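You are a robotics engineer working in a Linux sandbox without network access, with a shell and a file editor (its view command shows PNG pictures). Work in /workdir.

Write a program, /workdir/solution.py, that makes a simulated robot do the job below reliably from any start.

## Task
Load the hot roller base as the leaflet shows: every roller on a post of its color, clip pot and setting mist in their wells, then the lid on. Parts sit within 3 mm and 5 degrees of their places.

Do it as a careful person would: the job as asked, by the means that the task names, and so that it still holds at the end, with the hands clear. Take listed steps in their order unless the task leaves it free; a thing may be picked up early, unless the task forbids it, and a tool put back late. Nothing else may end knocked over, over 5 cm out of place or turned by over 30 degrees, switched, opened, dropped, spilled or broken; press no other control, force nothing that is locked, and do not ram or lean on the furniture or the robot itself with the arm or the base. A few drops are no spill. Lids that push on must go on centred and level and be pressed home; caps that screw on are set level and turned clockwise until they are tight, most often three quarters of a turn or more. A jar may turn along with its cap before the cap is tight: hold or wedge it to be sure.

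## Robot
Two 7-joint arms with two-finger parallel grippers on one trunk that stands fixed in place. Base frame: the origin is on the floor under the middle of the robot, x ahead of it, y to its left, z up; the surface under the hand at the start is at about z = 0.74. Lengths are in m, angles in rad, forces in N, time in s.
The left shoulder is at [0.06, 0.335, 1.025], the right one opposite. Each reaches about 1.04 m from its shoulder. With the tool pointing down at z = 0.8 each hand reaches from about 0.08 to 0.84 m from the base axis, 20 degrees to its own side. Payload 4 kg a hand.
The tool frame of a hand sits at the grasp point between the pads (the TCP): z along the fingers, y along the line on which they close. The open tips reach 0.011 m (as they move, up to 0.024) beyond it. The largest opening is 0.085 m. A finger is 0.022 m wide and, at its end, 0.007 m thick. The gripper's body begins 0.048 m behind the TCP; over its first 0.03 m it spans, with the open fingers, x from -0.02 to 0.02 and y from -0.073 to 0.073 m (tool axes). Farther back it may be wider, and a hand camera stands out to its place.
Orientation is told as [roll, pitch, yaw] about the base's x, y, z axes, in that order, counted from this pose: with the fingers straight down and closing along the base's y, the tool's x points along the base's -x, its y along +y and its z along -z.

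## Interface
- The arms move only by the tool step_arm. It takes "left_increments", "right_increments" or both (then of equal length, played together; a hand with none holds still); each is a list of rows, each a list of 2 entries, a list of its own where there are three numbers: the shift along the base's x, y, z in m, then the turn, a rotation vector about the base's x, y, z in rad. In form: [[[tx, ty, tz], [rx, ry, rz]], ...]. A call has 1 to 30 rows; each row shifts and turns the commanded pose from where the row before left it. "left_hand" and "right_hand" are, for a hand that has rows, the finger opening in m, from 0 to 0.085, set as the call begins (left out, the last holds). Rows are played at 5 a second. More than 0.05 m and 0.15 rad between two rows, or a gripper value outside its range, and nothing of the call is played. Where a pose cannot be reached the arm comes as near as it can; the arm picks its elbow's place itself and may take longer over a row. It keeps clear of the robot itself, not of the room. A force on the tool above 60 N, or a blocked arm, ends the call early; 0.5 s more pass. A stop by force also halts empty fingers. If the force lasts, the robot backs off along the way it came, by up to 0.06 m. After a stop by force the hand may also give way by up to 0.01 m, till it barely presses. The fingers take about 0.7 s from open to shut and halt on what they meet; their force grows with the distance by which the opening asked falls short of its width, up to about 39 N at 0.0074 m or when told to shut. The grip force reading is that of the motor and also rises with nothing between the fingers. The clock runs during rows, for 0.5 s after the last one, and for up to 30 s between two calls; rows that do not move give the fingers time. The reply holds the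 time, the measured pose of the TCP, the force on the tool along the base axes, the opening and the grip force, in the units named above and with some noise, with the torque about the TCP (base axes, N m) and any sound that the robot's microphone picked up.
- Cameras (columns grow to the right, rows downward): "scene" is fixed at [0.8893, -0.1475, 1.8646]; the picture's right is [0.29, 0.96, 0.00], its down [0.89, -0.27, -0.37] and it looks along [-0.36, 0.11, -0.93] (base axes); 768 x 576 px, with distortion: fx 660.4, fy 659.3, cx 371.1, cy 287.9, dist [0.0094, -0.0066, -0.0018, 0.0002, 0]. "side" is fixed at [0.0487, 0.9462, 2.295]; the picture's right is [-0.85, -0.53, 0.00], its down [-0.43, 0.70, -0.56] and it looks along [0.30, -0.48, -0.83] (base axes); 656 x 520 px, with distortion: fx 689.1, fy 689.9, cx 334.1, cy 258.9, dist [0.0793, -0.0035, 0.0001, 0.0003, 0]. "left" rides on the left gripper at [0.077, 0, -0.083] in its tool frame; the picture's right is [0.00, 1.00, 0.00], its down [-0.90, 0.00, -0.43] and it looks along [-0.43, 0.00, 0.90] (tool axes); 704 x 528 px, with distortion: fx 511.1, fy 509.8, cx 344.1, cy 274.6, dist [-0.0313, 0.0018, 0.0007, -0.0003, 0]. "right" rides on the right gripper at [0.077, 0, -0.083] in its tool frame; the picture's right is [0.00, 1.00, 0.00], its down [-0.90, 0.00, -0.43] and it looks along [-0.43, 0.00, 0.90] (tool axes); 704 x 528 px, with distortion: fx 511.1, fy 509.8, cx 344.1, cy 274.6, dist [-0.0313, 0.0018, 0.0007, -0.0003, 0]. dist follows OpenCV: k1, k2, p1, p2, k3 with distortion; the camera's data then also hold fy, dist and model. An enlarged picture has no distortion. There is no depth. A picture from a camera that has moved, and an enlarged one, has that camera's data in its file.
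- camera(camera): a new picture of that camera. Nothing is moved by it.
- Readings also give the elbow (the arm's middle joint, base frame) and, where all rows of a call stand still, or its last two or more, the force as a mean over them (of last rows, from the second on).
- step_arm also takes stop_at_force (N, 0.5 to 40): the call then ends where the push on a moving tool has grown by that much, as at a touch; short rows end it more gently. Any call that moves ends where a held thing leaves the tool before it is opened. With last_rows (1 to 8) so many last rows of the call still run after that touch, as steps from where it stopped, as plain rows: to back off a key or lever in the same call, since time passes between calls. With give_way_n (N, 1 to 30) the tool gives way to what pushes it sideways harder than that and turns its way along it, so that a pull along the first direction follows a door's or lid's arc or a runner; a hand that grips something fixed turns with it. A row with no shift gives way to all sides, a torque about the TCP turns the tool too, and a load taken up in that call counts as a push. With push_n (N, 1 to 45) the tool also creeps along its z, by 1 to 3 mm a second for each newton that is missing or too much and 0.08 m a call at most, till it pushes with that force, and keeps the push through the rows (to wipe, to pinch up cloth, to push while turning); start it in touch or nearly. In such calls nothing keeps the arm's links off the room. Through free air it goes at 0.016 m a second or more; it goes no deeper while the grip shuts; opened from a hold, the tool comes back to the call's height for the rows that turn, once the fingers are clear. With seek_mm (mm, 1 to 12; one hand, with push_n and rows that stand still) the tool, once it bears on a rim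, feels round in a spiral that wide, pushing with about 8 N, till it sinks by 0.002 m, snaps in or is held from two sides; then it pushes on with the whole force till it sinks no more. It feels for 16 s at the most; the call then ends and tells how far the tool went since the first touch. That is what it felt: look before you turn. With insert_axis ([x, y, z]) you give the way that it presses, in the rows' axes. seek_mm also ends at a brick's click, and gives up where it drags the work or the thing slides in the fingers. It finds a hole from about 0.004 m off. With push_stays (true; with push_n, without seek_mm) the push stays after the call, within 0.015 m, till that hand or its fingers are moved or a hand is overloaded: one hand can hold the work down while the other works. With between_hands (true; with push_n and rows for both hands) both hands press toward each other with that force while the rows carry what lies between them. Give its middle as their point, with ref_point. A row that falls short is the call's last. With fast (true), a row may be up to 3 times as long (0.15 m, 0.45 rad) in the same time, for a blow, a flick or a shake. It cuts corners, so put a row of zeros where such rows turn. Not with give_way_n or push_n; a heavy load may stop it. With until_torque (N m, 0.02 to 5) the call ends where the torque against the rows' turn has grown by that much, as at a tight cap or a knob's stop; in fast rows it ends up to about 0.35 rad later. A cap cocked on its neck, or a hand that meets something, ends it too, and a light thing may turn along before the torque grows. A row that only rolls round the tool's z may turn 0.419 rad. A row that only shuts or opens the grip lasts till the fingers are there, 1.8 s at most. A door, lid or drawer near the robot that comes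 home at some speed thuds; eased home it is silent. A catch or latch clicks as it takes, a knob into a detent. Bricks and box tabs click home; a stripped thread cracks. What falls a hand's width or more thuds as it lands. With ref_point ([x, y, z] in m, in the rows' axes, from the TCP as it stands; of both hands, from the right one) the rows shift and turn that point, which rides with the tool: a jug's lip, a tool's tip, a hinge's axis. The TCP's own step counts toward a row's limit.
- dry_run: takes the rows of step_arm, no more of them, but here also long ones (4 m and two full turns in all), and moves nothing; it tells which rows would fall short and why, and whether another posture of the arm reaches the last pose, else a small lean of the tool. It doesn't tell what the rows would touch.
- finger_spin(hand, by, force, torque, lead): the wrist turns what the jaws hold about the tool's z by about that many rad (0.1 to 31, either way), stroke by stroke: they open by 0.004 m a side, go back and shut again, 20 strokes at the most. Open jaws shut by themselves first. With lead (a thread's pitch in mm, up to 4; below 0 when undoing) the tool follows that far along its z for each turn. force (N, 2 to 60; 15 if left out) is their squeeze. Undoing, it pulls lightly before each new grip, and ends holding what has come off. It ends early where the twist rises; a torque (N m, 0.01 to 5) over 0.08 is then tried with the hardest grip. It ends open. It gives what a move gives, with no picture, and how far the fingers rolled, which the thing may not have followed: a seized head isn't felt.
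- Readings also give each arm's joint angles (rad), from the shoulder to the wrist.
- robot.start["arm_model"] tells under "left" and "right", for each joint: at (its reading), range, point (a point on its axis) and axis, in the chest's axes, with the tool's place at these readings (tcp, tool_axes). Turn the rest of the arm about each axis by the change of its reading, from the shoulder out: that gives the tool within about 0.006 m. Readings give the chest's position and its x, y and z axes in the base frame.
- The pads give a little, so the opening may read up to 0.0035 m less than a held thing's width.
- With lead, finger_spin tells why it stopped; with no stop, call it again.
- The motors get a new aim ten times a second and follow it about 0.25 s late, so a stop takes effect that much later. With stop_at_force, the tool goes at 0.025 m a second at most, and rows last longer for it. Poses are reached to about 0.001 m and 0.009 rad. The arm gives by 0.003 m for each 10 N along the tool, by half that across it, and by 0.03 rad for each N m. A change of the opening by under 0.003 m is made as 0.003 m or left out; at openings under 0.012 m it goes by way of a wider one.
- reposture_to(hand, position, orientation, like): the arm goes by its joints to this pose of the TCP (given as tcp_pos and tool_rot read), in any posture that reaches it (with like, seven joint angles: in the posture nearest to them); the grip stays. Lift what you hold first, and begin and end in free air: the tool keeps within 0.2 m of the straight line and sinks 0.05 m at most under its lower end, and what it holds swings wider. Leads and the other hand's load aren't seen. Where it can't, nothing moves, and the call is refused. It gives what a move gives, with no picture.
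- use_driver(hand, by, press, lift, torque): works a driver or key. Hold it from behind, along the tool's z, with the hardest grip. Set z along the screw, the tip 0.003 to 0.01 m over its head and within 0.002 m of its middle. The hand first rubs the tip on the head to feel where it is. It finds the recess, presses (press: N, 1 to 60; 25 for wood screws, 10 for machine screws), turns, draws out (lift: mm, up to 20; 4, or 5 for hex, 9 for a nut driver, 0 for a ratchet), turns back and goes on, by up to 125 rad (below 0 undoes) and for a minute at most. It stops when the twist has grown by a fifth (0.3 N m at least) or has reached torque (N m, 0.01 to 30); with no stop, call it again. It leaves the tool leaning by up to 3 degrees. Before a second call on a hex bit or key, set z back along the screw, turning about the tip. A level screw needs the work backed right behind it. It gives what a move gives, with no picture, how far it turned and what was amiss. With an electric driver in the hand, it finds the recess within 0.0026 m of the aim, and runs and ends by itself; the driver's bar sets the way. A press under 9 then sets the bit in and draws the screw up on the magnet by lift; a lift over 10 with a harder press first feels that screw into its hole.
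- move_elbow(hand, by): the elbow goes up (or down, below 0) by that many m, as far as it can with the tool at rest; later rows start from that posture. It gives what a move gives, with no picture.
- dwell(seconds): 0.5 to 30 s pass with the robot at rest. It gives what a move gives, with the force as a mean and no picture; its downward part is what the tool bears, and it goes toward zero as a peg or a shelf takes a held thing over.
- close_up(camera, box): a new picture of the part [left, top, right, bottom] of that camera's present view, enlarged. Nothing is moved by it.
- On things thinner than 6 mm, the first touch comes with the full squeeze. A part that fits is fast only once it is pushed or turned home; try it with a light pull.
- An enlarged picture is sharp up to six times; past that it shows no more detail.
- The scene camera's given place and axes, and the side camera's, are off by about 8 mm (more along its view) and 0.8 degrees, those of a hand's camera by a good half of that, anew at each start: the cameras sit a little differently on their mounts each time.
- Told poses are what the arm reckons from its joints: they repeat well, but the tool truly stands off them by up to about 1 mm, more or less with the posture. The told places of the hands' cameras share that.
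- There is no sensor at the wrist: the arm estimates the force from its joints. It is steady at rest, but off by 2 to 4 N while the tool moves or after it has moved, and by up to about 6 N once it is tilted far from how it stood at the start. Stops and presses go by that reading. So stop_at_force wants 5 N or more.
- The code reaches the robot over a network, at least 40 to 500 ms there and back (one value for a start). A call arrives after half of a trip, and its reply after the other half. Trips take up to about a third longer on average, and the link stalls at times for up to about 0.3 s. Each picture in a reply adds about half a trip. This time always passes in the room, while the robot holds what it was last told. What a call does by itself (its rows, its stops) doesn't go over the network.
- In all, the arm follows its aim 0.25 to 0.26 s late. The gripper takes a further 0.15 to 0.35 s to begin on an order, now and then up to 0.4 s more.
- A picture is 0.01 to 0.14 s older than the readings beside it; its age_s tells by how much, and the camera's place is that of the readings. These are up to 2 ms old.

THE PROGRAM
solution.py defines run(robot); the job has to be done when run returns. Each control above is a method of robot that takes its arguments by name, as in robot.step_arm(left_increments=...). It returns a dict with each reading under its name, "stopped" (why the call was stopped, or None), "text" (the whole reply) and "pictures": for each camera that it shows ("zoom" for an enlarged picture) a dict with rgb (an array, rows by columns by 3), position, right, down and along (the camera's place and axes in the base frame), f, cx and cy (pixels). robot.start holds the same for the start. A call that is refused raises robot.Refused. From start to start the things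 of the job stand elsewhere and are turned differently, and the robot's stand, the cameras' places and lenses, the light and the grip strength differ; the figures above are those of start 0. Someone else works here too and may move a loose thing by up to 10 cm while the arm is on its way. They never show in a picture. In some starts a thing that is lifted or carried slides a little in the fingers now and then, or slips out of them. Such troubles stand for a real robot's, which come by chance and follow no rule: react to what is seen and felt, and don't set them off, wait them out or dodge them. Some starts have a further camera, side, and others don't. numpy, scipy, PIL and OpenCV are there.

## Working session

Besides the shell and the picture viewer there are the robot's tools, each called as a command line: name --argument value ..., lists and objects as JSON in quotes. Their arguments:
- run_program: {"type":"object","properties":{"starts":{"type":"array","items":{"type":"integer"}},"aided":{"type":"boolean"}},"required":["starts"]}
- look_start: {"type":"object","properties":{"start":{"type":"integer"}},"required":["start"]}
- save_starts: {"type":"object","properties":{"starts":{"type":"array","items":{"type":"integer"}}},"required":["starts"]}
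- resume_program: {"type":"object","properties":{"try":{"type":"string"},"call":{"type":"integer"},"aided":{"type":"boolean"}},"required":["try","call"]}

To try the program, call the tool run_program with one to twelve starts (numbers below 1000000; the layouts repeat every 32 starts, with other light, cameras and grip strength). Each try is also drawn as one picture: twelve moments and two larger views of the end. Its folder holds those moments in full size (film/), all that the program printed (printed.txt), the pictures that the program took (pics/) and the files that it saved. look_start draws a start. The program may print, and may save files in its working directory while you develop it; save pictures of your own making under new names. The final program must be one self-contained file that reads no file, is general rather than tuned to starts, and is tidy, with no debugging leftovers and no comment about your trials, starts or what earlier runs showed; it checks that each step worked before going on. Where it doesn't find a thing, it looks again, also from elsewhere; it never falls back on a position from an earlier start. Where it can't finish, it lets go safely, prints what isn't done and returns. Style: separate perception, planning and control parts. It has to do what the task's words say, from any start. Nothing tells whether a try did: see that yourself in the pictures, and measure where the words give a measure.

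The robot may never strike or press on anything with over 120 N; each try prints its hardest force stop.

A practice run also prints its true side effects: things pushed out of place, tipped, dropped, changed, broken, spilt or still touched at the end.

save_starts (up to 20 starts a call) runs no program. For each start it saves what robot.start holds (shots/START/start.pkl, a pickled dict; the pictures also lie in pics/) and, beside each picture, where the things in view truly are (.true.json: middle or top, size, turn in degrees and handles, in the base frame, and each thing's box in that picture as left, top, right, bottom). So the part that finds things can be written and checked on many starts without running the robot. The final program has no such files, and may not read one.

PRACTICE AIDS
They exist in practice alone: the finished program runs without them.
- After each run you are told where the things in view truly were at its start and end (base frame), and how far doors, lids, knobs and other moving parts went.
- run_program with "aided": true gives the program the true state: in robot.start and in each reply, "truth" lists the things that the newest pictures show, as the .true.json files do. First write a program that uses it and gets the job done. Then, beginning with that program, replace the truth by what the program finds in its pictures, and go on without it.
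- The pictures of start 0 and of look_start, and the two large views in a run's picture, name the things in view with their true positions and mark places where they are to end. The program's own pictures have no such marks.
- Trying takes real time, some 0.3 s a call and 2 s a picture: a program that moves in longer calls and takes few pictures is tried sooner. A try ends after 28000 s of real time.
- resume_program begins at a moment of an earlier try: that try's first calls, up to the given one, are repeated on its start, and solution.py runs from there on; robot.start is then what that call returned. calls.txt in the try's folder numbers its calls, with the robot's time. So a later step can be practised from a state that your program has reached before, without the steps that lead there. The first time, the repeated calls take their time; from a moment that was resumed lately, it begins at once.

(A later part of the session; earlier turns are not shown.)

```bash
cd /workdir && sed -n 1,430p src/b_perception.py
```

```text
# ======================================================================================
# Perception
# ======================================================================================

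# colour: ranges of (middle hue, half width in degrees, least and most saturation)
HUES = {"purple": [(275, 30, 0.22, 1.0)],
        "pink": [(339, 27, 0.05, 0.70), (294, 20, 0.09, 0.33)],
        "teal": [(177, 27, 0.22, 1.0)],
        "blue": [(224, 20, 0.38, 1.0)],
        "yellow": [(52, 12, 0.45, 1.0), (36, 7, 0.76, 1.0)],
        "red": [(4, 10, 0.70, 1.0)]}
# colour: weights of red, green and blue in a measure that falls at the colour's edge
CONTRASTS = {"purple": (0, -1, 1), "pink": (0.5, -1, 0.5), "teal": (-1, 1, 0), "blue": (-1, 0, 1),
             "yellow": (0, 1, -1), "dark": (-0.6, -0.4, 0), "tint": (-1.4, -1, 0)}


def has_colour(rgb, colour):
    """Which of these colour values count as the named colour."""
    if colour == "tint":
        return np.ones(rgb.shape[:-1], bool)
    hsv = cv2.cvtColor(np.ascontiguousarray(rgb, np.float32).reshape(-1, 1, 3), cv2.COLOR_RGB2HSV)
    hue, saturation, value = np.moveaxis(hsv.reshape(rgb.shape), -1, 0)
    if colour == "white":
        # Warm or cold light tints white along the line from orange to sky blue.
        most = np.where(np.abs(wrap(hue - 35, 0, 180)) < 25, 0.3, 0.2)
        return (saturation * value < most * value + 4) & (value > 14)
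    if colour == "dark":
        return (saturation * value < 26) & (value < 190)
    return (saturation * value > 9) & np.any(
        [(np.abs(wrap(hue - middle, 0, 360)) < spread) & (saturation >= least) & (saturation <= most)
         for middle, spread, least, most in HUES[colour]], 0)


def contrast(rgb, colour):
    return rgb.min(-1) if colour == "white" else rgb @ np.float32(CONTRASTS[colour])


def disc(radius):
    return cv2.getStructuringElement(cv2.MORPH_ELLIPSE, (2 * int(round(radius)) + 1,) * 2)


def white_balance(pictures):
    """Gains that take part of the tint out of the greys in these pictures; the light differs from place to place."""
    pixels = np.concatenate([cv2.blur(picture["rgb"], (5, 5))[::4, ::4].reshape(-1, 3) for picture in pictures])
    pixels = pixels[(pixels.max(1) < 248) & (pixels.max(1) > 45)].astype(np.float32)
    gains = np.ones(3, np.float32)
    for limit in (0.22, 0.14, 0.10):
        balanced = pixels * gains
        grey = pixels[np.ptp(balanced, axis=1) < limit * balanced.max(1)]
        if len(grey) > 200:
            gains = (grey.mean() / grey.mean(0)).astype(np.float32)
    return gains ** 0.6


class Lens:
    """Where a picture was taken from, corrected by the camera's mount, and how it projects."""

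    def __init__(self, picture, mount):
        told = Rotation.from_matrix(np.array([picture[name] for name in ("right", "down", "along")]).T)
        self.pose = Pose(picture["position"], told.as_matrix()) @ Pose(mount[:3], turn(mount[3:]))
        self.focal = np.array([picture["f"], picture.get("fy", picture["f"])])
        self.centre = np.array([picture["cx"], picture["cy"]])
        self.distortion = np.array(picture.get("dist", np.zeros(5)), float)

    def project(self, points):
        local = self.pose.local(points)
        flat = np.clip(local[..., :2] / np.maximum(local[..., 2:], 0.004), -2.5, 2.5)
        x, y = flat[..., 0], flat[..., 1]
        k1, k2, p1, p2, k3 = self.distortion
        r2 = np.minimum(x * x + y * y, 1.2)
        gain = 1 + r2 * (k1 + r2 * (k2 + r2 * k3))
        bent = np.stack([x * gain + 2 * p1 * x * y + p2 * (r2 + 2 * x * x),
                         y * gain + 2 * p2 * x * y + p1 * (r2 + 2 * y * y)], -1)
        return bent * self.focal + self.centre

    def rays(self, pixels):
        flat = (np.asarray(pixels, float).reshape(-1, 1, 2) - self.centre) / self.focal
        flat = cv2.undistortPoints(flat, np.eye(3), self.distortion).reshape(-1, 2)
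        return unit(np.c_[flat, np.ones(len(flat))] @ self.pose.R.T)

    def slide_to(self, points, z):
        """The points at height z that lie on the same lines of sight."""
        way = np.asarray(points) - self.pose.p
        return self.pose.p + way * (z - self.pose.p[2]) / np.minimum(way[..., 2:], -1e-3)

    def scale(self, points):
        """Pixels to the metre at these points."""
        return self.focal[0] / np.maximum(self.pose.local(points)[..., 2], 0.02)


class View(Lens):
    """A picture of a hand camera, with the part of it that the hand does not hide."""

    def __init__(self, picture, mount, gains, opening):
        super().__init__(picture, mount)
        self.picture = picture
        self.tool = Lens(picture, np.zeros(6)).pose @ CAMERA_IN_TOOL.inverse()
        raw = cv2.GaussianBlur(picture["rgb"].astype(np.float32), (0, 0), 0.8)
        clipped = np.clip((raw.min(-1, keepdims=True) - 215) / 35, 0, 1)
        self.rgb = raw * (gains + (1 - gains) * clipped)
        self.free = np.zeros(raw.shape[:2], np.uint8)
        self.free[2:-2, 2:-2] = 1
        slabs = finger_slabs(opening)
        for side in (1, -1):
            for pair in zip(slabs, slabs[1:]):
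                self.fill(self.free, self.tool.apply([[sign * x, side * y, z] for x, inner, outer, z in pair
                                                      for sign in (1, -1) for y in (inner, outer)]), 0)
        self._masks = {}

    def fill(self, image, points, value):
        """Paint the outline of a convex body."""
        hull = cv2.convexHull(self.project(points).astype(np.float32))
        cv2.fillConvexPoly(image, np.round(hull * 8).astype(np.int32), value, shift=3)

    def hide(self, points):
        """Leave a convex body, such as a held part, out of what is looked at."""
        self.fill(self.free, points, 0)

    def mask(self, colour):
        if colour not in self._masks:
            self._masks[colour] = has_colour(self.rgb, colour)
        return self._masks[colour]

    def sample(self, pixels):
        """Colours at these pixels, and whether the pixels are in free view."""
        grid = np.asarray(pixels, np.float32)
        grid = grid if grid.ndim == 3 else grid[None]
        rgb = cv2.remap(self.rgb, grid, None, cv2.INTER_LINEAR)
        free = cv2.remap(self.free, grid, None, cv2.INTER_NEAREST) > 0
        return rgb.reshape(*np.shape(pixels)[:-1], 3), free.reshape(np.shape(pixels)[:-1])

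    def shows(self, points):
        return self.sample(self.project(np.reshape(points, (-1, 3))))[1]

    def from_above(self, z, step):
        """The picture laid onto a level plane: points, their colours, and which are in view."""
        rows, columns = self.free.shape
        corners = self.rays([[0, 0], [columns, 0], [0, rows], [columns, rows]])
        reach = np.clip(self.slide_to(self.pose.p + corners, z) - self.pose.p, -0.45, 0.45) + self.pose.p
        x, y = np.meshgrid(*(np.arange(reach[:, i].min(), reach[:, i].max() + 8 * step, step) for i in (0, 1)))
        points = np.stack([x, y, np.full_like(x, z)], -1)
        return (points, *self.sample(self.project(points)))


# ---- fitting outlines to edges --------------------------------------------------------

@dataclass
class Edge:
    """Points on a body's outline, in its frame, with the colour that lies inside."""
    points: np.ndarray
    outward: np.ndarray
    colour: str
    along: np.ndarray = None

    def __post_init__(self):
        if self.along is None:
            self.along = np.cross(UP, self.outward)

    def only(self, keep):
        return Edge(self.points[keep], self.outward[keep], self.colour, self.along[keep])

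    def inside_out(self):
        return Edge(self.points, -self.outward, self.colour)

    def faces(self, eye):
        return np.sum((eye - self.points) * self.outward, 1) > 0

    def wall(self, eye, height):
        """The outline of a wall that reaches down from here: its foot where it faces the eye."""
        return Edge(self.points - np.outer(self.faces(eye), UP * height), self.outward, self.colour)


def circle(centre, radius, colour, count=48):
    return Edge(centre + radius * spokes(count), spokes(count), colour)


def rectangle(half, z, colour, corner, spacing):
    points, outward = [], []
    for across, along in ((0, 1), (1, 0)):
        length = half[along] - corner
        for side in (1, -1):
            for offset in np.linspace(-length, length, max(4, int(2 * length / spacing))):
                points.append(np.eye(3)[across] * side * half[across] + np.eye(3)[along] * offset + UP * z)
                outward.append(np.eye(3)[across] * side)
    return Edge(np.array(points), np.array(outward), colour)


def behind_columns(eye, points, columns):
    """Which points are hidden from the eye by upright columns (x, y, top, radius)."""
    if columns is None or len(columns) == 0:
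        return np.zeros(len(points), bool)
    way = (eye - points)[:, None, :]
    to_column = columns[None, :, :2] - points[:, None, :2]
    rise = (columns[None, :, 2] - points[:, None, 2]) / np.maximum(way[..., 2], 1e-3)
    nearest = np.sum(to_column * way[..., :2], -1) / np.maximum(np.sum(way[..., :2] ** 2, -1), 1e-9)
    share = np.clip(nearest, 0, np.maximum(rise, 0))
    distance = np.linalg.norm(to_column - share[..., None] * way[..., :2], axis=-1)
    return np.any((distance < columns[:, 3] + 0.0005) & (rise > 0.004), 1)


def find_edge(view, pose, edge, reach):
    """Look across an outline for its edge.

    Returns, for the points in free view: the points, the outline's normals in the picture,
    the pixels of the edge, and whether an edge was found there.
    """
    world = pose.apply(edge.points)
    pixels = view.project(world)
    along = unit(view.project(world + 1e-4 * edge.along @ pose.R.T) - pixels)
    normals = np.c_[along[:, 1], -along[:, 0]]
    outward = view.project(world + 1e-4 * edge.outward @ pose.R.T) - pixels
    normals *= np.where(np.sum(normals * outward, 1) < 0, -1, 1)[:, None]
    margin = 3
    span = max(2, int(np.ceil(reach * np.median(view.scale(world))))) + margin
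    offsets = np.arange(-span, span + 1)
    rgb, free = view.sample(pixels[:, None] + offsets[:, None] * normals[:, None])
    level = contrast(rgb, edge.colour)
    fall = -cv2.sepFilter2D(level, -1, np.float32([-1, -2, 0, 2, 1]) / 8, np.float32([1]))
    inner = np.arange(margin, len(offsets) - margin)
    inside, outside = inner - margin, inner + margin
    valid = (has_colour(rgb[:, inside], edge.colour) & free[:, inside] & free[:, outside]
             & (level[:, inside] - level[:, outside] > np.minimum(7, 2 + 0.12 * rgb.max(-1)[:, inside]))
             & (fall[:, inner] >= fall[:, inner - 1]) & (fall[:, inner] > fall[:, inner + 1]))
    merit = np.where(valid, fall[:, inner] / (1 + 0.5 * (offsets[inner] / span) ** 2), 0)
    best, row = inner[merit.argmax(1)], np.arange(len(world))
    before, peak, after = (fall[row, best + i] for i in (-1, 0, 1))
    shift = offsets[best] + np.clip(0.5 * (before - after) / np.minimum(before - 2 * peak + after, -1e-6), -1, 1)
    seen = free[:, span - margin] & free[:, span + margin]
    return edge.points[seen], normals[seen], (pixels + shift[:, None] * normals)[seen], (merit.max(1) > 0)[seen]


@dataclass
class Fit:
    pose: Pose
    hits: np.ndarray    # for each part of the outline, the points that lie on an edge
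    seen: np.ndarray    # and the points that are in view
    spread: np.ndarray  # how uncertain the three shifts and three turns are

    def support(self, parts=slice(None)):
        return np.sum(self.hits[parts]) / max(np.sum(self.seen[parts]), 12)


def fit_outline(views, outline, guess, freedom, reaches, axes=np.eye(3), columns=None):
    """Move a body until its outline lies on the edges in the views.

    outline(eye) lists its edges as seen from a point in its frame. freedom tells how far it
    may be from the guess: three shifts along the given axes and three turns about them.
    """
    freedom = np.asarray(freedom, float)
    state, information = np.zeros(6), np.eye(6)

    def pose_at(x):
        step = x * freedom
        return Pose(guess.p + axes @ step[:3], turn(axes @ step[3:]) @ guess.R)

    def errors(x):
        pose = pose_at(x)
        return np.concatenate([np.zeros(0)] + [np.sum((view.project(pose.apply(points)) - pixels) * normals, 1)
                                               for view, _, points, normals, pixels in found])

    for reach in reaches:
        pose, found, seen = pose_at(state), [], 0
        for view in views:
            edges = outline(pose.local(view.pose.p))
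            counts = np.zeros(len(edges))
            for index, edge in enumerate(edges):
                edge = edge.only(~behind_columns(view.pose.p, pose.apply(edge.points), columns))
                if len(edge.points):
                    points, normals, pixels, good = find_edge(view, pose, edge, reach)
                    counts[index] = len(good)
                    found.append((view, index, points[good], normals[good], pixels[good]))
            seen = seen + counts
        coarse = max(0.8, 0.5 * reach * views[0].scale(pose.p))
        for tolerance in np.geomspace(coarse, max(0.6, coarse / 4), 4):
            error = errors(state)
            slopes = np.array([errors(state + 1e-3 * axis) - error for axis in np.eye(6)]).T * 1e3
            weight = 1 / (1 + (error / tolerance) ** 2) / tolerance ** 2
            information = slopes.T @ (slopes * weight[:, None]) + np.eye(6)
            state = state - np.linalg.solve(information, slopes.T @ (weight * error) + state)
    parts = np.concatenate([np.zeros(0, int)] + [np.full(len(item[2]), item[1]) for item in found])
    near = np.abs(errors(state)) < max(1.3, 0.00045 * views[0].scale(guess.p))
    hits = np.bincount(parts[near], minlength=len(seen))
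    return Fit(pose_at(state), hits, seen, np.sqrt(np.diag(np.linalg.inv(information))) * freedom)


FIXED = 1e-6


# ---- the base -------------------------------------------------------------------------

def base_outline(filled):
    deck = rectangle(DECK_HALF, 0.0, "dark", 0.012, 0.004)

    def outline(eye):
        edges = [deck.wall(eye, DECK_STEP)]
        for slot in SLOTS:
            if slot in filled:
                continue
            if slot.kind.post:
                edges.append(circle(slot.mouth, slot.kind.radius + RING_MARGIN, slot.kind.colour, 32))
            else:
                rim = circle(slot.mouth, slot.kind.radius + WELL_MARGIN, "white")
                edges.append(rim.only(rim.faces(eye)))
        return edges
    return outline


def track_base(view, scene, guess, shift, free_tilt=False):
    """Fit the base near a guess that may be off by about shift."""
    tilt = 0.02 if free_tilt else FIXED
    freedom = [shift, shift, shift if free_tilt else FIXED, tilt, tilt, shift / 0.15]
    reaches = [r for r in (0.012, 0.007, 0.004) if r < 2.1 * shift] + [0.0025, 0.0012]
    columns = np.vstack([Scene(guess, filled=scene.filled).base_columns(), scene.loose_columns()])
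    return fit_outline([view], base_outline(scene.filled), guess, freedom, reaches, columns=columns)


def base_has_moved(view, scene):
    """Whether a view shows that the base no longer stands where it stood."""
    fit = track_base(view, scene, scene.base, 0.002)
    return fit.seen.sum() > 60 and fit.support() < 0.25


def find_base(view, scene, free_tilt=False):
    """Search a whole view for the pattern of coloured rings on the dark deck."""
    step = 0.004
    points, rgb, free = view.from_above(scene.table + DECK_HEIGHT, step / 2)
    points = points[::2, ::2]

    def share(colour, size):
        blurred = cv2.blur((has_colour(rgb, colour) & free).astype(np.float32), (size, size))
        return np.ascontiguousarray(blurred[::2, ::2])

    shares = {kind.colour: share(kind.colour, 15) for kind in (LARGE, MEDIUM, SMALL)}
    shares["dark"] = 0.3 * share("dark", 5)
    probes = [(slot.mouth, slot.kind.colour) for slot in SLOTS if slot.kind.post]
    probes += [(np.array([x, y, 0]), "dark") for x in (-0.14, 0.085, 0.14) for y in (-0.072, 0.0, 0.072)]
    padded = {colour: np.pad(image, 45) for colour, image in shares.items()}
    rows, columns = points.shape[:2]
    guesses = []
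    for yaw in np.arange(0, 2 * np.pi, deg(3)):
        score, rotation = 0, turn(UP * yaw)
        for place, colour in probes:
            dx, dy = np.round((rotation @ place)[:2] / step).astype(int) + 45
            score = score + padded[colour][dy:dy + rows, dx:dx + columns]
        best = np.unravel_index(score.argmax(), score.shape)
        guesses.append((score[best], Pose.level(points[best], yaw)))
    score, guess = max(guesses, key=lambda item: item[0])
    if score < 2.5:
        return None
    fits = [track_base(view, scene, guess @ Pose([x, 0, 0]), 0.006, free_tilt) for x in (0, -0.056, 0.056)]
    best = max(fits, key=lambda fit: fit.hits.sum() * fit.support())
    best = track_base(view, scene, best.pose, 0.003, free_tilt)
    return best if best.support() > 0.55 and best.support(0) > 0.35 and best.hits.sum() > 60 else None


def solve_mount(views, bases):
    """The camera's true mount and the base's pose, from the base as each view shows it.

    Returns the mount as a shift and a turn in the camera's axes, the base, and the worst
    view's remaining error in pixels.
    """
    marks = np.array([slot.mouth for slot in SLOTS])
    sightings = []
    for view, base in zip(views, bases):
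        points = base.apply(marks)
        shown = view.shows(points)
        sightings.append((view.picture, marks[shown], view.project(points[shown])))

    def errors(x):
        base = Pose.level(x[6:9], x[9])
        return [(Lens(picture, x[:6]).project(base.apply(points)) - pixels).ravel()
                for picture, points, pixels in sightings]

    def residuals(x):
        return np.concatenate([0.5 * error for error in errors(x)] + [x[:3] / 0.006, x[3:6] / 0.01])

    x = least_squares(residuals, np.r_[np.zeros(6), bases[0].p, bases[0].yaw], x_scale=1e-3).x
    return x[:6], Pose.level(x[6:9], x[9]), max(np.sqrt(np.mean(error ** 2)) for error in errors(x))


# ---- rollers, pot and mist ------------------------------------------------------------

def part_hull(kind, pose, margin=0.0):
    return pose.apply(column(kind.radius + margin, -kind.height - margin, margin))


def top_outline(kind, mark):
    """The white dot or cap, and the far side of a roller's top."""
    def outline(eye):
        if kind.cap:
            rim = circle(-UP * CAP_ROUNDING, mark - CAP_ROUNDING, "white", 64)
            slope = np.maximum(np.sum((rim.points - eye) * rim.outward, 1), 0) / max(eye[2], 0.01)
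            rim.points = rim.points + CAP_ROUNDING * unit(rim.outward + np.outer(slope, UP))
            return [rim.wall(eye, kind.cap - CAP_ROUNDING)]
        edges = [circle(np.zeros(3), mark, "white")]
        if mark < kind.radius:
            rim = circle(np.zeros(3), kind.radius, kind.colour)
            edges.append(rim.only(~rim.faces(eye)))
        return edges
    return outline


def whole_outline(kind):
    """The top of a part that is seen from above it, and its foot or both edges of its white label."""
    start, end, radius, colour = (kind.bands[1:-1] or kind.sections)[-1]
    upper, lower = (circle(-UP * depth, radius, colour, 96) for depth in (start, end))

    def outline(eye):
        edges = top_outline(kind, kind.mark)(eye) + [lower.only(lower.faces(eye))]
        return edges + ([upper.only(upper.faces(eye)).inside_out()] if colour == "white" else [])
    return outline


def paint(view, kind, pose):
    """Where each colour of a part would be in the picture."""
    image = np.zeros(view.free.shape, np.uint8)
    eye = pose.local(view.pose.p)
    colours = ["white", kind.colour]
    for start, end, radius, colour in sorted(kind.sections, key=lambda s: -abs(eye[2] + (s[0] + s[1]) / 2)):
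        view.fill(image, pose.apply(column(radius, -end, -start)), 1 + colours.index(colour))
    if eye[2] > 0 and not kind.cap:
        view.fill(image, pose.apply(kind.mark * spokes(24)), 1)
    return {colour: image == 1 + index for index, colour in enumerate(colours)}


def colour_match(view, kind, pose):
    """The share of a part's own colour that is where it should be; None if little of it shows."""
    area = cv2.erode((paint(view, kind, pose)[kind.colour] & (view.free > 0)).astype(np.uint8), np.ones((3, 3)))
```

```bash
cd /workdir && sed -n 431,840p src/b_perception.py
```

```text
    least = (0.5 * kind.radius * view.scale(pose.p)) ** 2
    return view.mask(kind.colour)[area > 0].mean() if area.sum() > least else None


def fit_tops(view, kind, top, shift):
    """Fit the white dot or cap of an upright part near a guess. Yields its radius and the fit."""
    freedom = [shift, shift, 0.002, FIXED, FIXED, FIXED]
    reaches = [min(2 * shift, 0.8 * kind.mark), 0.002, 0.001]
    # Glare can bleach a pink top until it is white from rim to rim.
    for mark in (kind.mark, kind.radius) if kind is MEDIUM else (kind.mark,):
        yield mark, fit_outline([view], top_outline(kind, mark), Pose(top), freedom, reaches)


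def track_top(view, kind, top, shift):
    """The top of an upright part near a guess, at the guess's height; None if it isn't there."""
    for mark, fit in fit_tops(view, kind, top, shift):
        if fit.support(0) > 0.6 and fit.hits[0] > 24 and abs(fit.pose.p[2] - top[2]) < 0.01:
            match = colour_match(view, kind, fit.pose)
            # Nothing else is like the pot's wide cap, and its side may lie in deep shade.
            if kind is POT and (match is None or fit.support(0) > 0.85):
                match = 1.0
            if match is not None and match > (0.3 if mark > kind.mark or kind.cap else 0.5):
                return view.slide_to(fit.pose.p, top[2])
    return None


def white_discs(rgb, free, radius, framed):
    """How far a white disc of this many pixels stands out, at the middle of each such disc; 0 elsewhere.

    A framed disc has to stand out on every side, any other on average.
    """
    half = int(radius + 7)
    y, x = np.mgrid[-half:half + 1, -half:half + 1]
    distance = np.hypot(x, y)
    inside = (distance < radius - 1) & (distance > 0.5 * radius - 1)
    outside = (distance > radius + 1) & (distance < radius + 5)
    sides = [outside & (way > 0) for way in (x, -x, y, -y)] if framed else [outside]

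    def mean(image, area):
        return cv2.filter2D(np.float32(image), -1, np.float32(area / area.sum()))

    whiteness = rgb.min(-1)
    lead = mean(whiteness, inside) - np.max([mean(whiteness, side) for side in sides], 0)
    is_white = mean(has_colour(rgb, "white") & free, inside) > 0.6
    return lead * (is_white & (lead == cv2.dilate(lead, np.ones((half, half)))))


def find_standing(view, level):
    """All upright parts in a view that stand at about this level, as (kind, top)."""
    step, plane = 0.001, level + LARGE.height
    points, rgb, free = view.from_above(plane, step)
    found = []
    for kind, mark in [(kind, kind.mark) for kind in KINDS] + [(MEDIUM, MEDIUM.radius)]:
        radius = mark / step * (view.pose.p[2] - plane) / max(view.pose.p[2] - level - kind.height, 0.02)
        is_dot = not kind.cap and mark < kind.radius
        lead = white_discs(rgb, free, radius, is_dot)
        near = cv2.blur(np.float32(has_colour(rgb, kind.colour) & free), (4 * int(radius + 7),) * 2)
        peaks = (lead > (5 if is_dot else 30)) & ((near > 0.01) | (kind is POT))
        for index in np.argsort(-(np.minimum(lead, 40) * (near + 0.02))[peaks])[:12]:
            guess = view.slide_to(points[peaks][index], level + kind.height)
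            if any(np.linalg.norm((guess - top)[:2]) < 0.015 for _, top in found):
                continue
            top = track_top(view, kind, guess, 0.003)
            if top is not None:
                found.append((kind, top))
    return found


def note_things(scene, view):
    """Bring the scene's loose parts in line with a view. Returns those that it shows."""
    columns = scene.base_columns()
    shown = []
    for kind, top in find_standing(view, scene.table + TRAY_FLOOR / 2):
        if scene.on_base(top, 0.5 * kind.radius) or behind_columns(view.pose.p, top[None], columns)[0]:
            continue
        seen = Thing(kind, Pose(top), np.linalg.norm(top - view.pose.p))
        known = [thing for thing in scene.loose(kind) if np.linalg.norm(thing.middle - seen.middle) < kind.radius]
        if not known:
            scene.things.append(seen)
        elif seen.distance < known[0].distance + 0.02 or np.linalg.norm(known[0].pose.p - top) > 0.005:
            known[0].pose, known[0].distance = seen.pose, seen.distance
        shown.append(known[0] if known else seen)
    for thing in [thing for thing in scene.things if thing not in shown + scene.strays()]:
        kind, top = thing.kind, thing.pose.p
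        if not view.shows(top + 0.7 * kind.radius * spokes(8)).all():
            continue
        top = track_top(view, kind, top, 0.003)
        if top is not None:
            thing.pose = Pose(top)
            shown.append(thing)
        elif (colour_match(view, kind, thing.pose) or 0) < 0.35:
            scene.things.remove(thing)
    return shown


def slot_is_filled(view, base, slot):
    """Whether a part sits in the slot; None if the view doesn't tell."""
    kind, seat = slot.kind, base.apply(slot.seat)
    if not view.shows(seat + 0.7 * kind.mark * spokes(8)).all():
        return None
    best = max((fit for _, fit in fit_tops(view, kind, seat, 0.002)), key=lambda fit: fit.support(0))
    if best.support(0) > 0.8 and np.linalg.norm(view.slide_to(best.pose.p, seat[2]) - seat) < 0.003:
        return True
    return False if best.support(0) < 0.55 else None


def fit_in_fingers(view, outline, guess, swing, reaches):
    """Fit a part that can slide along the pads and swing between them."""
    return fit_outline([view], outline, guess, [0.004, 0.001, 0.004, deg(0.4), swing, FIXED], reaches, view.tool.R)


def track_held_top(view, kind, expected):
    """Fit the top of a part between the fingers. Only a roller's dot tells a swing, and only a clear one."""
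    outline = top_outline(kind, kind.mark)
    best = fit_in_fingers(view, outline, expected, deg(5), [0.003, 0.0015, 0.0006])
    if best.support(0) < 0.6:
        for slide in (-0.005, 0.0, 0.006, 0.013):
            for swing in deg([0, -15, 15]):
                rotation = turn(view.tool.R[:, 1] * swing)
                top = view.tool.p + rotation @ (expected.p - view.tool.p - expected.axis * slide)
                fit = fit_in_fingers(view, outline, Pose(top, rotation @ expected.R), deg(8),
                                     [0.005, 0.003, 0.0015, 0.0006])
                best = max(best, fit, key=lambda item: item.hits.sum())
    if kind.cap or best.pose.axis @ expected.axis > np.cos(deg(4)):
        fit = fit_in_fingers(view, outline, Pose(best.pose.p, expected.R), FIXED, [0.0015, 0.0006])
        return fit if fit.support(0) > 0.5 else best
    return best


def track_held(view, kind, expected):
    """Fit a part between the fingers, down to its foot or its label where these stand out."""
    top = track_held_top(view, kind, expected)
    fits = [fit_in_fingers(view, whole_outline(kind), Pose(top.pose.p, turn(view.tool.R[:, 1] * swing) @ top.pose.R),
                           deg(3), [0.003, 0.0015, 0.0006]) for swing in deg([0, -5, 5, -11, 11] if kind.cap else [0])]
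    fits = [fit for fit in fits if fit.support(slice(len(top.hits), None)) > 0.6 and fit.hits[0] > 0.8 * top.hits[0]]
    best = max(fits, key=lambda fit: fit.hits.sum(), default=top)
    return best if best.pose.axis @ top.pose.axis < np.cos(deg(1.5)) else top


def has_slid(view, kind, expected):
    """Whether a held part's top has left the place between the fingers where it was."""
    fit = track_held_top(view, kind, expected)
    shift = view.project(fit.pose.p) - view.project(expected.p)
    return (fit.support(0) < 0.5 or np.linalg.norm(shift) > 3 or np.linalg.norm(fit.pose.p - expected.p) > 0.002
            or fit.pose.angle_to(expected) > deg(3))


def find_clutter(view, level):
    """Bins and cloths near the work as rows of x, y, top, radius."""
    points, rgb, free = view.from_above(level + 0.045, 0.003)
    rows = []
    for colours, height in ((("blue",), 0.05), (("red", "yellow"), 0.09)):
        mask = np.any([has_colour(rgb, colour) for colour in colours], 0) & free
        _, labels, stats, _ = cv2.connectedComponentsWithStats(cv2.morphologyEx(
            mask.astype(np.uint8), cv2.MORPH_OPEN, np.ones((3, 3))))
        wide = np.flatnonzero(stats[1:, 2:4].max(1) * 0.003 > 0.1) + 1
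        for x, y, _ in points[::3, ::3][np.isin(labels, wide)[::3, ::3]]:
            rows.append([x, y, level + height, 0.006])
    return np.array(rows).reshape(-1, 4)


def find_bare_spots(view, level):
    """Points at this level round which the view shows no edge of anything."""
    step = 0.002
    points, rgb, free = view.from_above(level, step)
    shades = np.log(cv2.GaussianBlur(rgb, (0, 0), 0.8) + 15)
    ripple = np.abs(shades - cv2.GaussianBlur(shades, (0, 0), 2.5)).max(-1)
    smooth = free & (ripple < max(0.10, 3 * np.median(ripple[free])))
    room = cv2.distanceTransform(np.uint8(smooth), cv2.DIST_L2, 3) * step
    return points[::5, ::5][room[::5, ::5] > 0.032]


# ---- parts that have fallen -----------------------------------------------------------

def colour_evidence(view, scene, colour, on_base):
    """For each pixel: 1 where a colour shows that nothing known explains, -1 where it doesn't
    show and neither shade nor anything known could hide it, else 0."""
    base = scene.base
    bodies = [(thing.kind.colour, part_hull(thing.kind, thing.pose, 0.002)) for thing in scene.things]
    for slot in SLOTS:
        kind = slot.kind
        if slot in scene.filled:
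            bodies.append((kind.colour, part_hull(kind, base @ Pose(slot.seat), 0.002)))
        elif kind.post:
            bodies.append((colour, base.apply(slot.mouth + column(kind.post + 0.001, 0, POST_HEIGHT))))
        if kind.post and kind.colour == colour:
            bodies.append((colour, base.apply(slot.mouth + column(kind.radius + RING_MARGIN + 0.002, 0, 0))))
    if scene.lid is not None:
        bodies.append((colour, handle_hull(scene.lid, 0.003)))
        bodies.append(("pink", scene.lid.apply(block(LID_HALF, -LID_HEIGHT, -HANDLE_HEIGHT))))
    if not on_base:
        bodies.append((None, base.apply(block(BASE_HALF, -DECK_HEIGHT, 0))))
    unexplained, unhidden = view.free.copy(), view.free.copy()
    for own, hull in bodies:
        view.fill(unhidden, hull, 0)
        if own == colour:
            view.fill(unexplained, hull, 0)
    shows = cv2.morphologyEx(np.uint8(view.mask(colour)), cv2.MORPH_CLOSE, disc(4 if colour == "yellow" else 2))
    lit = np.clip(view.rgb.max(-1) / 25 - 0.4, 0.15, 1)
    return np.float32(shows & unexplained) - np.float32((1 - shows) & unhidden) * lit


def find_patches(view, scene, kind):
    """Where a view shows an unexplained patch that could be a part of this kind."""
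    scale = view.scale(view.slide_to(view.pose.apply([0, 0, 1]), scene.table))
    mask = np.uint8(colour_evidence(view, scene, kind.colour, True) > 0)
    mask = cv2.morphologyEx(mask, cv2.MORPH_OPEN, disc(0.0035 * scale))
    _, _, stats, centres = cv2.connectedComponentsWithStats(mask)
    places = []
    for size, area, ray in zip(stats[1:, 2:4].max(1), stats[1:, 4], view.rays(centres)[1:]):
        place = view.slide_to(view.pose.p + ray, scene.base.p[2] + kind.radius)
        if not scene.on_base(place):
            place = view.slide_to(place, scene.table + kind.radius)
        scale = view.scale(place)
        cluttered = np.any(np.linalg.norm(scene.clutter[:, :2] - place[:2], axis=1) < 0.012)
        if size / scale < 0.13 and area / scale ** 2 > 1.2 * kind.radius ** 2 and not cluttered:
            places.append(place)
    return [place for place in places if scene.before_leaflet(place[None], scene.back + 0.08)]


def coloured_skin(kind):
    """Points spread over the coloured surface of a part, and their normals times their areas."""
    ring, points, faces = spokes(16), [], []
    for start, end, radius, colour in kind.sections:
        count = max(2, round((end - start) / 0.007))
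        for index in range(count if colour == kind.colour else 0):
            points.append(radius * ring - UP * (start + (index + 0.5) * (end - start) / count))
            faces.append(ring * 2 * np.pi * radius * (end - start) / count)
    inner = 0.0 if kind.cap else kind.mark
    for depth, outward in [(kind.sections[-1][1], -UP)] + ([] if kind.cap else [(0.0, UP)]):
        for share in (0.25, 0.75):
            points.append(np.sqrt(inner ** 2 + share * (kind.radius ** 2 - inner ** 2)) * ring - UP * depth)
            faces.append(np.tile(outward, (len(ring), 1)) * np.pi * (kind.radius ** 2 - inner ** 2) / 2)
    return np.vstack(points), np.vstack(faces) / len(ring)


class Silhouettes:
    """Tells how well a part would cover the unexplained patches of its colour in some views."""

    def __init__(self, views, scene, kind, place):
        self.views, self.kind = views, kind
        self.maps = [cv2.GaussianBlur(colour_evidence(view, scene, kind.colour, scene.on_base(place, -0.005)),
                                      (0, 0), 0.001 * view.scale(place)) for view in views]
        self.points, self.faces = coloured_skin(kind)
        self.points = self.points + UP * kind.height / 2

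    def cover(self, middles, axes):
        """For each pose, the area on its colour less the area off it."""
        frames = np.swapaxes(frames_along(axes), 1, 2)
        points, faces, total = self.points @ frames + middles[:, None], self.faces @ frames, 0
        for view, image in zip(self.views, self.maps):
            areas = np.maximum(faces @ unit(view.pose.p - middles)[..., None], 0)[..., 0]
            evidence = cv2.remap(image, np.float32(view.project(points)), None, cv2.INTER_LINEAR)
            total = total + np.sum(areas * evidence, 1)
        return total

    def refine(self, middles, axes, floor, shifts, random):
        """Let the best poses breed, with ever smaller changes. Returns the cover, the middle and the axis."""
        for shift in (*shifts, 0):
            lowest = (middles[:, 2] - np.abs(axes[:, 2]) * self.kind.height / 2
                      - self.kind.radius * np.hypot(axes[:, 0], axes[:, 1]))
            middles = middles + np.outer(np.maximum(floor - lowest, 0), UP)
            cover = self.cover(middles, axes)
            best = np.argsort(-cover)[:12]
            result = cover[best[0]], middles[best[0]], axes[best[0]]
            parents = np.resize(best, 300)
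            middles = middles[parents] + shift * random.normal(size=(300, 3))
            axes = unit(axes[parents] + shift / 0.03 * random.normal(size=(300, 3)))
        return result

    def shares(self, pose):
        """The mean evidence for the colour where the part would show it, and in a band round the part."""
        inside, around = [], []
        for view, image in zip(self.views, self.maps):
            band = np.zeros_like(view.free)
            view.fill(band, part_hull(self.kind, pose, 0.010), 1)
            view.fill(band, part_hull(self.kind, pose, 0.004), 0)
            inside.append(image[paint(view, self.kind, pose)[self.kind.colour]])
            around.append(image[band > 0])
        inside, around = np.concatenate(inside), np.concatenate(around)
        return inside.sum() / max(np.abs(inside).sum(), 0.5 * len(inside), 1), np.sum(around > 0) / max(len(around), 1)


def dot_contrast(views, kind, pose, columns):
    """How much whiter the middle of a roller's end is than the rest of it, as far as the views see it."""
    total = 0.0
    for view in views:
        facing = pose.axis @ unit(view.pose.p - pose.p)
        if facing > 0.15 and not behind_columns(view.pose.p, pose.p[None], columns)[0]:
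            dot, rim = (np.median(view.sample(view.project(pose.apply(radius * spokes(12))))[0].min(-1))
                        for radius in (0.45 * kind.mark, (kind.mark + kind.radius) / 2))
            total += facing * (dot - rim) / (dot + rim + 10)
    return total


def locate_part(views, scene, kind, place):
    """A part near a place, however it lies, from views from several sides; None if there is none."""
    silhouettes, random = Silhouettes(views, scene, kind, place), np.random.default_rng(0)
    floor = scene.base.p[2] if scene.on_base(place, -0.02) else scene.table
    middles = place + random.uniform([-0.025, -0.025, -0.005], [0.025, 0.025, 0.05], (3000, 3))
    _, middle, axis = silhouettes.refine(middles, unit(random.normal(size=(3000, 3)) * [1, 1, 0.6]), floor,
                                         (0.007, 0.005, 0.004), random)
    options = []
    for way in (axis, -axis):
        cover, centre, way = silhouettes.refine(middle[None], way[None], floor, np.geomspace(0.006, 0.0003, 8), random)
        pose = Pose.along(centre + way * kind.height / 2, way)
        options.append((cover if kind.cap else dot_contrast(views, kind, pose, scene.base_columns()), pose))
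    pose = max(options, key=lambda option: option[0])[1]
    inside, around = silhouettes.shares(pose)
    return Thing(kind, pose, 0.3) if inside > 0.55 and around < 0.3 else None


def find_on_deck(views, scene):
    """Parts that stand on the deck but not in their slots, as two or more views agree."""
    sightings = [(kind, top) for view in views for kind, top in find_standing(view, scene.base.p[2])
                 if scene.on_base(top, -0.008) and not any(
                     slot.kind is kind and np.linalg.norm(scene.base.local(top)[:2] - slot.mouth[:2]) < 0.012
                     for slot in SLOTS)]
    things = []
    for kind, top in sightings:
        alike = [other for _, other in sightings if np.linalg.norm(other - top) < 0.003]
        if len(alike) > 1 and all(np.linalg.norm(thing.pose.p - top) > 0.012 for thing in things + scene.things):
            things.append(Thing(kind, Pose(np.mean(alike, 0)), 0.3))
    return things


def follow_fallen(view, scene, thing):
    """How far a fallen part has rolled since it was located; None if it isn't near there any more."""
    silhouettes = Silhouettes([view], scene.without(thing), thing.kind, thing.middle)
    shifts = np.array([[x, y, 0] for x, y in product(np.linspace(-0.012, 0.012, 17), repeat=2)])
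    cover = silhouettes.cover(thing.middle + shifts, np.tile(thing.pose.axis, (len(shifts), 1)))
    shift = shifts[np.argmax(cover - 12 * abs(cover.max()) * np.linalg.norm(shifts, axis=1))]
    found = np.linalg.norm(shift) < 0.011 and silhouettes.shares(thing.pose.shifted(shift))[0] > 0.15
    return shift if found else None


# ---- the lid --------------------------------------------------------------------------

def handle_hull(pose, margin=0.0):
    return pose.apply(block(HANDLE_HALF + margin, -HANDLE_HEIGHT, margin))


def lid_outline(eye):
    """The handle, the lid's outer outline, and the foot of the walls seen through its top."""
    handle = rectangle(HANDLE_HALF, -0.0035, "purple", 0.003, 0.001)
    top = rectangle(LID_HALF, -LID_SHOULDER, "tint", 0.02, 0.005)
    foot = rectangle(LID_HALF - LID_WALL, -LID_HEIGHT, "tint", 0.02, 0.005).inside_out()
    return [handle.wall(eye, HANDLE_HEIGHT - 0.0035), top.wall(eye, LID_HEIGHT - LID_SHOULDER),
            foot.only(np.sum((eye - foot.points) * foot.outward, 1) > 0.015)]


def track_lid(views, guess, shift, free_tilt=False):
    """Fit the lid near a guess that may be off by about shift."""
    tilt = 0.03 if free_tilt else FIXED
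    freedom = [shift, shift, max(shift, 0.004) if free_tilt else 0.0005, tilt, tilt, shift / 0.06]
    reaches = [r for r in (0.010, 0.005) if r < 2.1 * shift] + [0.003, 0.0015]
    return fit_outline(views, lid_outline, guess, freedom, reaches)


def track_held_lid(view, expected):
    """Fit the lid as it hangs between the fingers."""
    freedom = [0.003, 0.003, 0.003, deg(2), deg(2), deg(1)]
    fits = [fit_outline([view], lid_outline, expected, freedom, reaches)
            for reaches in ([0.003, 0.002, 0.001], [0.012, 0.007, 0.004, 0.002, 0.001])]
    return max(fits, key=lambda fit: fit.hits.sum())


def handle_outline(eye):
    return lid_outline(eye)[:1]


def find_handles(view, height):
    """Level poses of what could be the lid's handle in a view, were its top at this height."""
    step = 0.001
    points, rgb, free = view.from_above(height, step)
    mask = cv2.morphologyEx(np.uint8(has_colour(rgb, "purple") & free), cv2.MORPH_OPEN, np.ones((7, 7)))
    # A handle is too narrow to hold the disc that fits into a purple roller or its ring.
    wide = cv2.morphologyEx(mask, cv2.MORPH_OPEN, disc(16))
    boxes = map(cv2.minAreaRect, cv2.findContours(mask - wide, cv2.RETR_EXTERNAL, cv2.CHAIN_APPROX_NONE)[0])
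    return [Pose.level(points[0, 0] + step * np.array([*centre, 0]), deg(angle + 90 * (size[1] > size[0])))
            for centre, size, angle in boxes if 0.045 < max(size) * step < 0.085 and 0.009 < min(size) * step < 0.033]


def find_lid(view, height):
    """Search a whole view for the lid, standing level with its handle's top at about this height."""
    fits = []
    for guess in find_handles(view, height):
        handle = fit_outline([view], handle_outline, guess, [0.005, 0.005, FIXED, FIXED, FIXED, 0.1],
                             [0.007, 0.004, 0.002])
        fits.append(track_lid([view], handle.pose, 0.003))
    return max((fit for fit in fits if fit.support(0) > 0.3 and fit.support(slice(1, None)) > 0.6),
               key=lambda fit: fit.hits.sum(), default=None)


def locate_lid(views, sighting, guess):
    """The lid however it leans, from several views and the one in which its handle was sighted; or None."""
    reaches = [0.012, 0.007, 0.004, 0.002]
    handle = max((fit_outline(views, handle_outline, Pose(sighting.slide_to(guess.p, guess.p[2] + rise), guess.R),
                              [0.008, 0.008, 0.008, 0.1, 0.2, 0.15], reaches, guess.R)
                  for rise in np.arange(-0.04, 0.06, 0.012)), key=lambda fit: fit.hits.sum()).pose
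    middle, along = handle.apply(-UP * HANDLE_HEIGHT / 2), handle.R[:, 0]
    level = np.c_[along, unit(np.cross(UP, along)), np.cross(along, unit(np.cross(UP, along)))]
    rolled = [Pose(middle, turn(along * roll) @ level) @ Pose(UP * HANDLE_HEIGHT / 2)
              for roll in deg(np.arange(-40, 41, 8))]
    fit = max((fit_outline(views, lid_outline, pose, [0.003] * 3 + [0.08] * 3, reaches) for pose in rolled),
              key=lambda fit: fit.hits.sum())
    return fit if fit.support(0) > 0.45 and fit.support(slice(1, None)) > 0.3 else None
```

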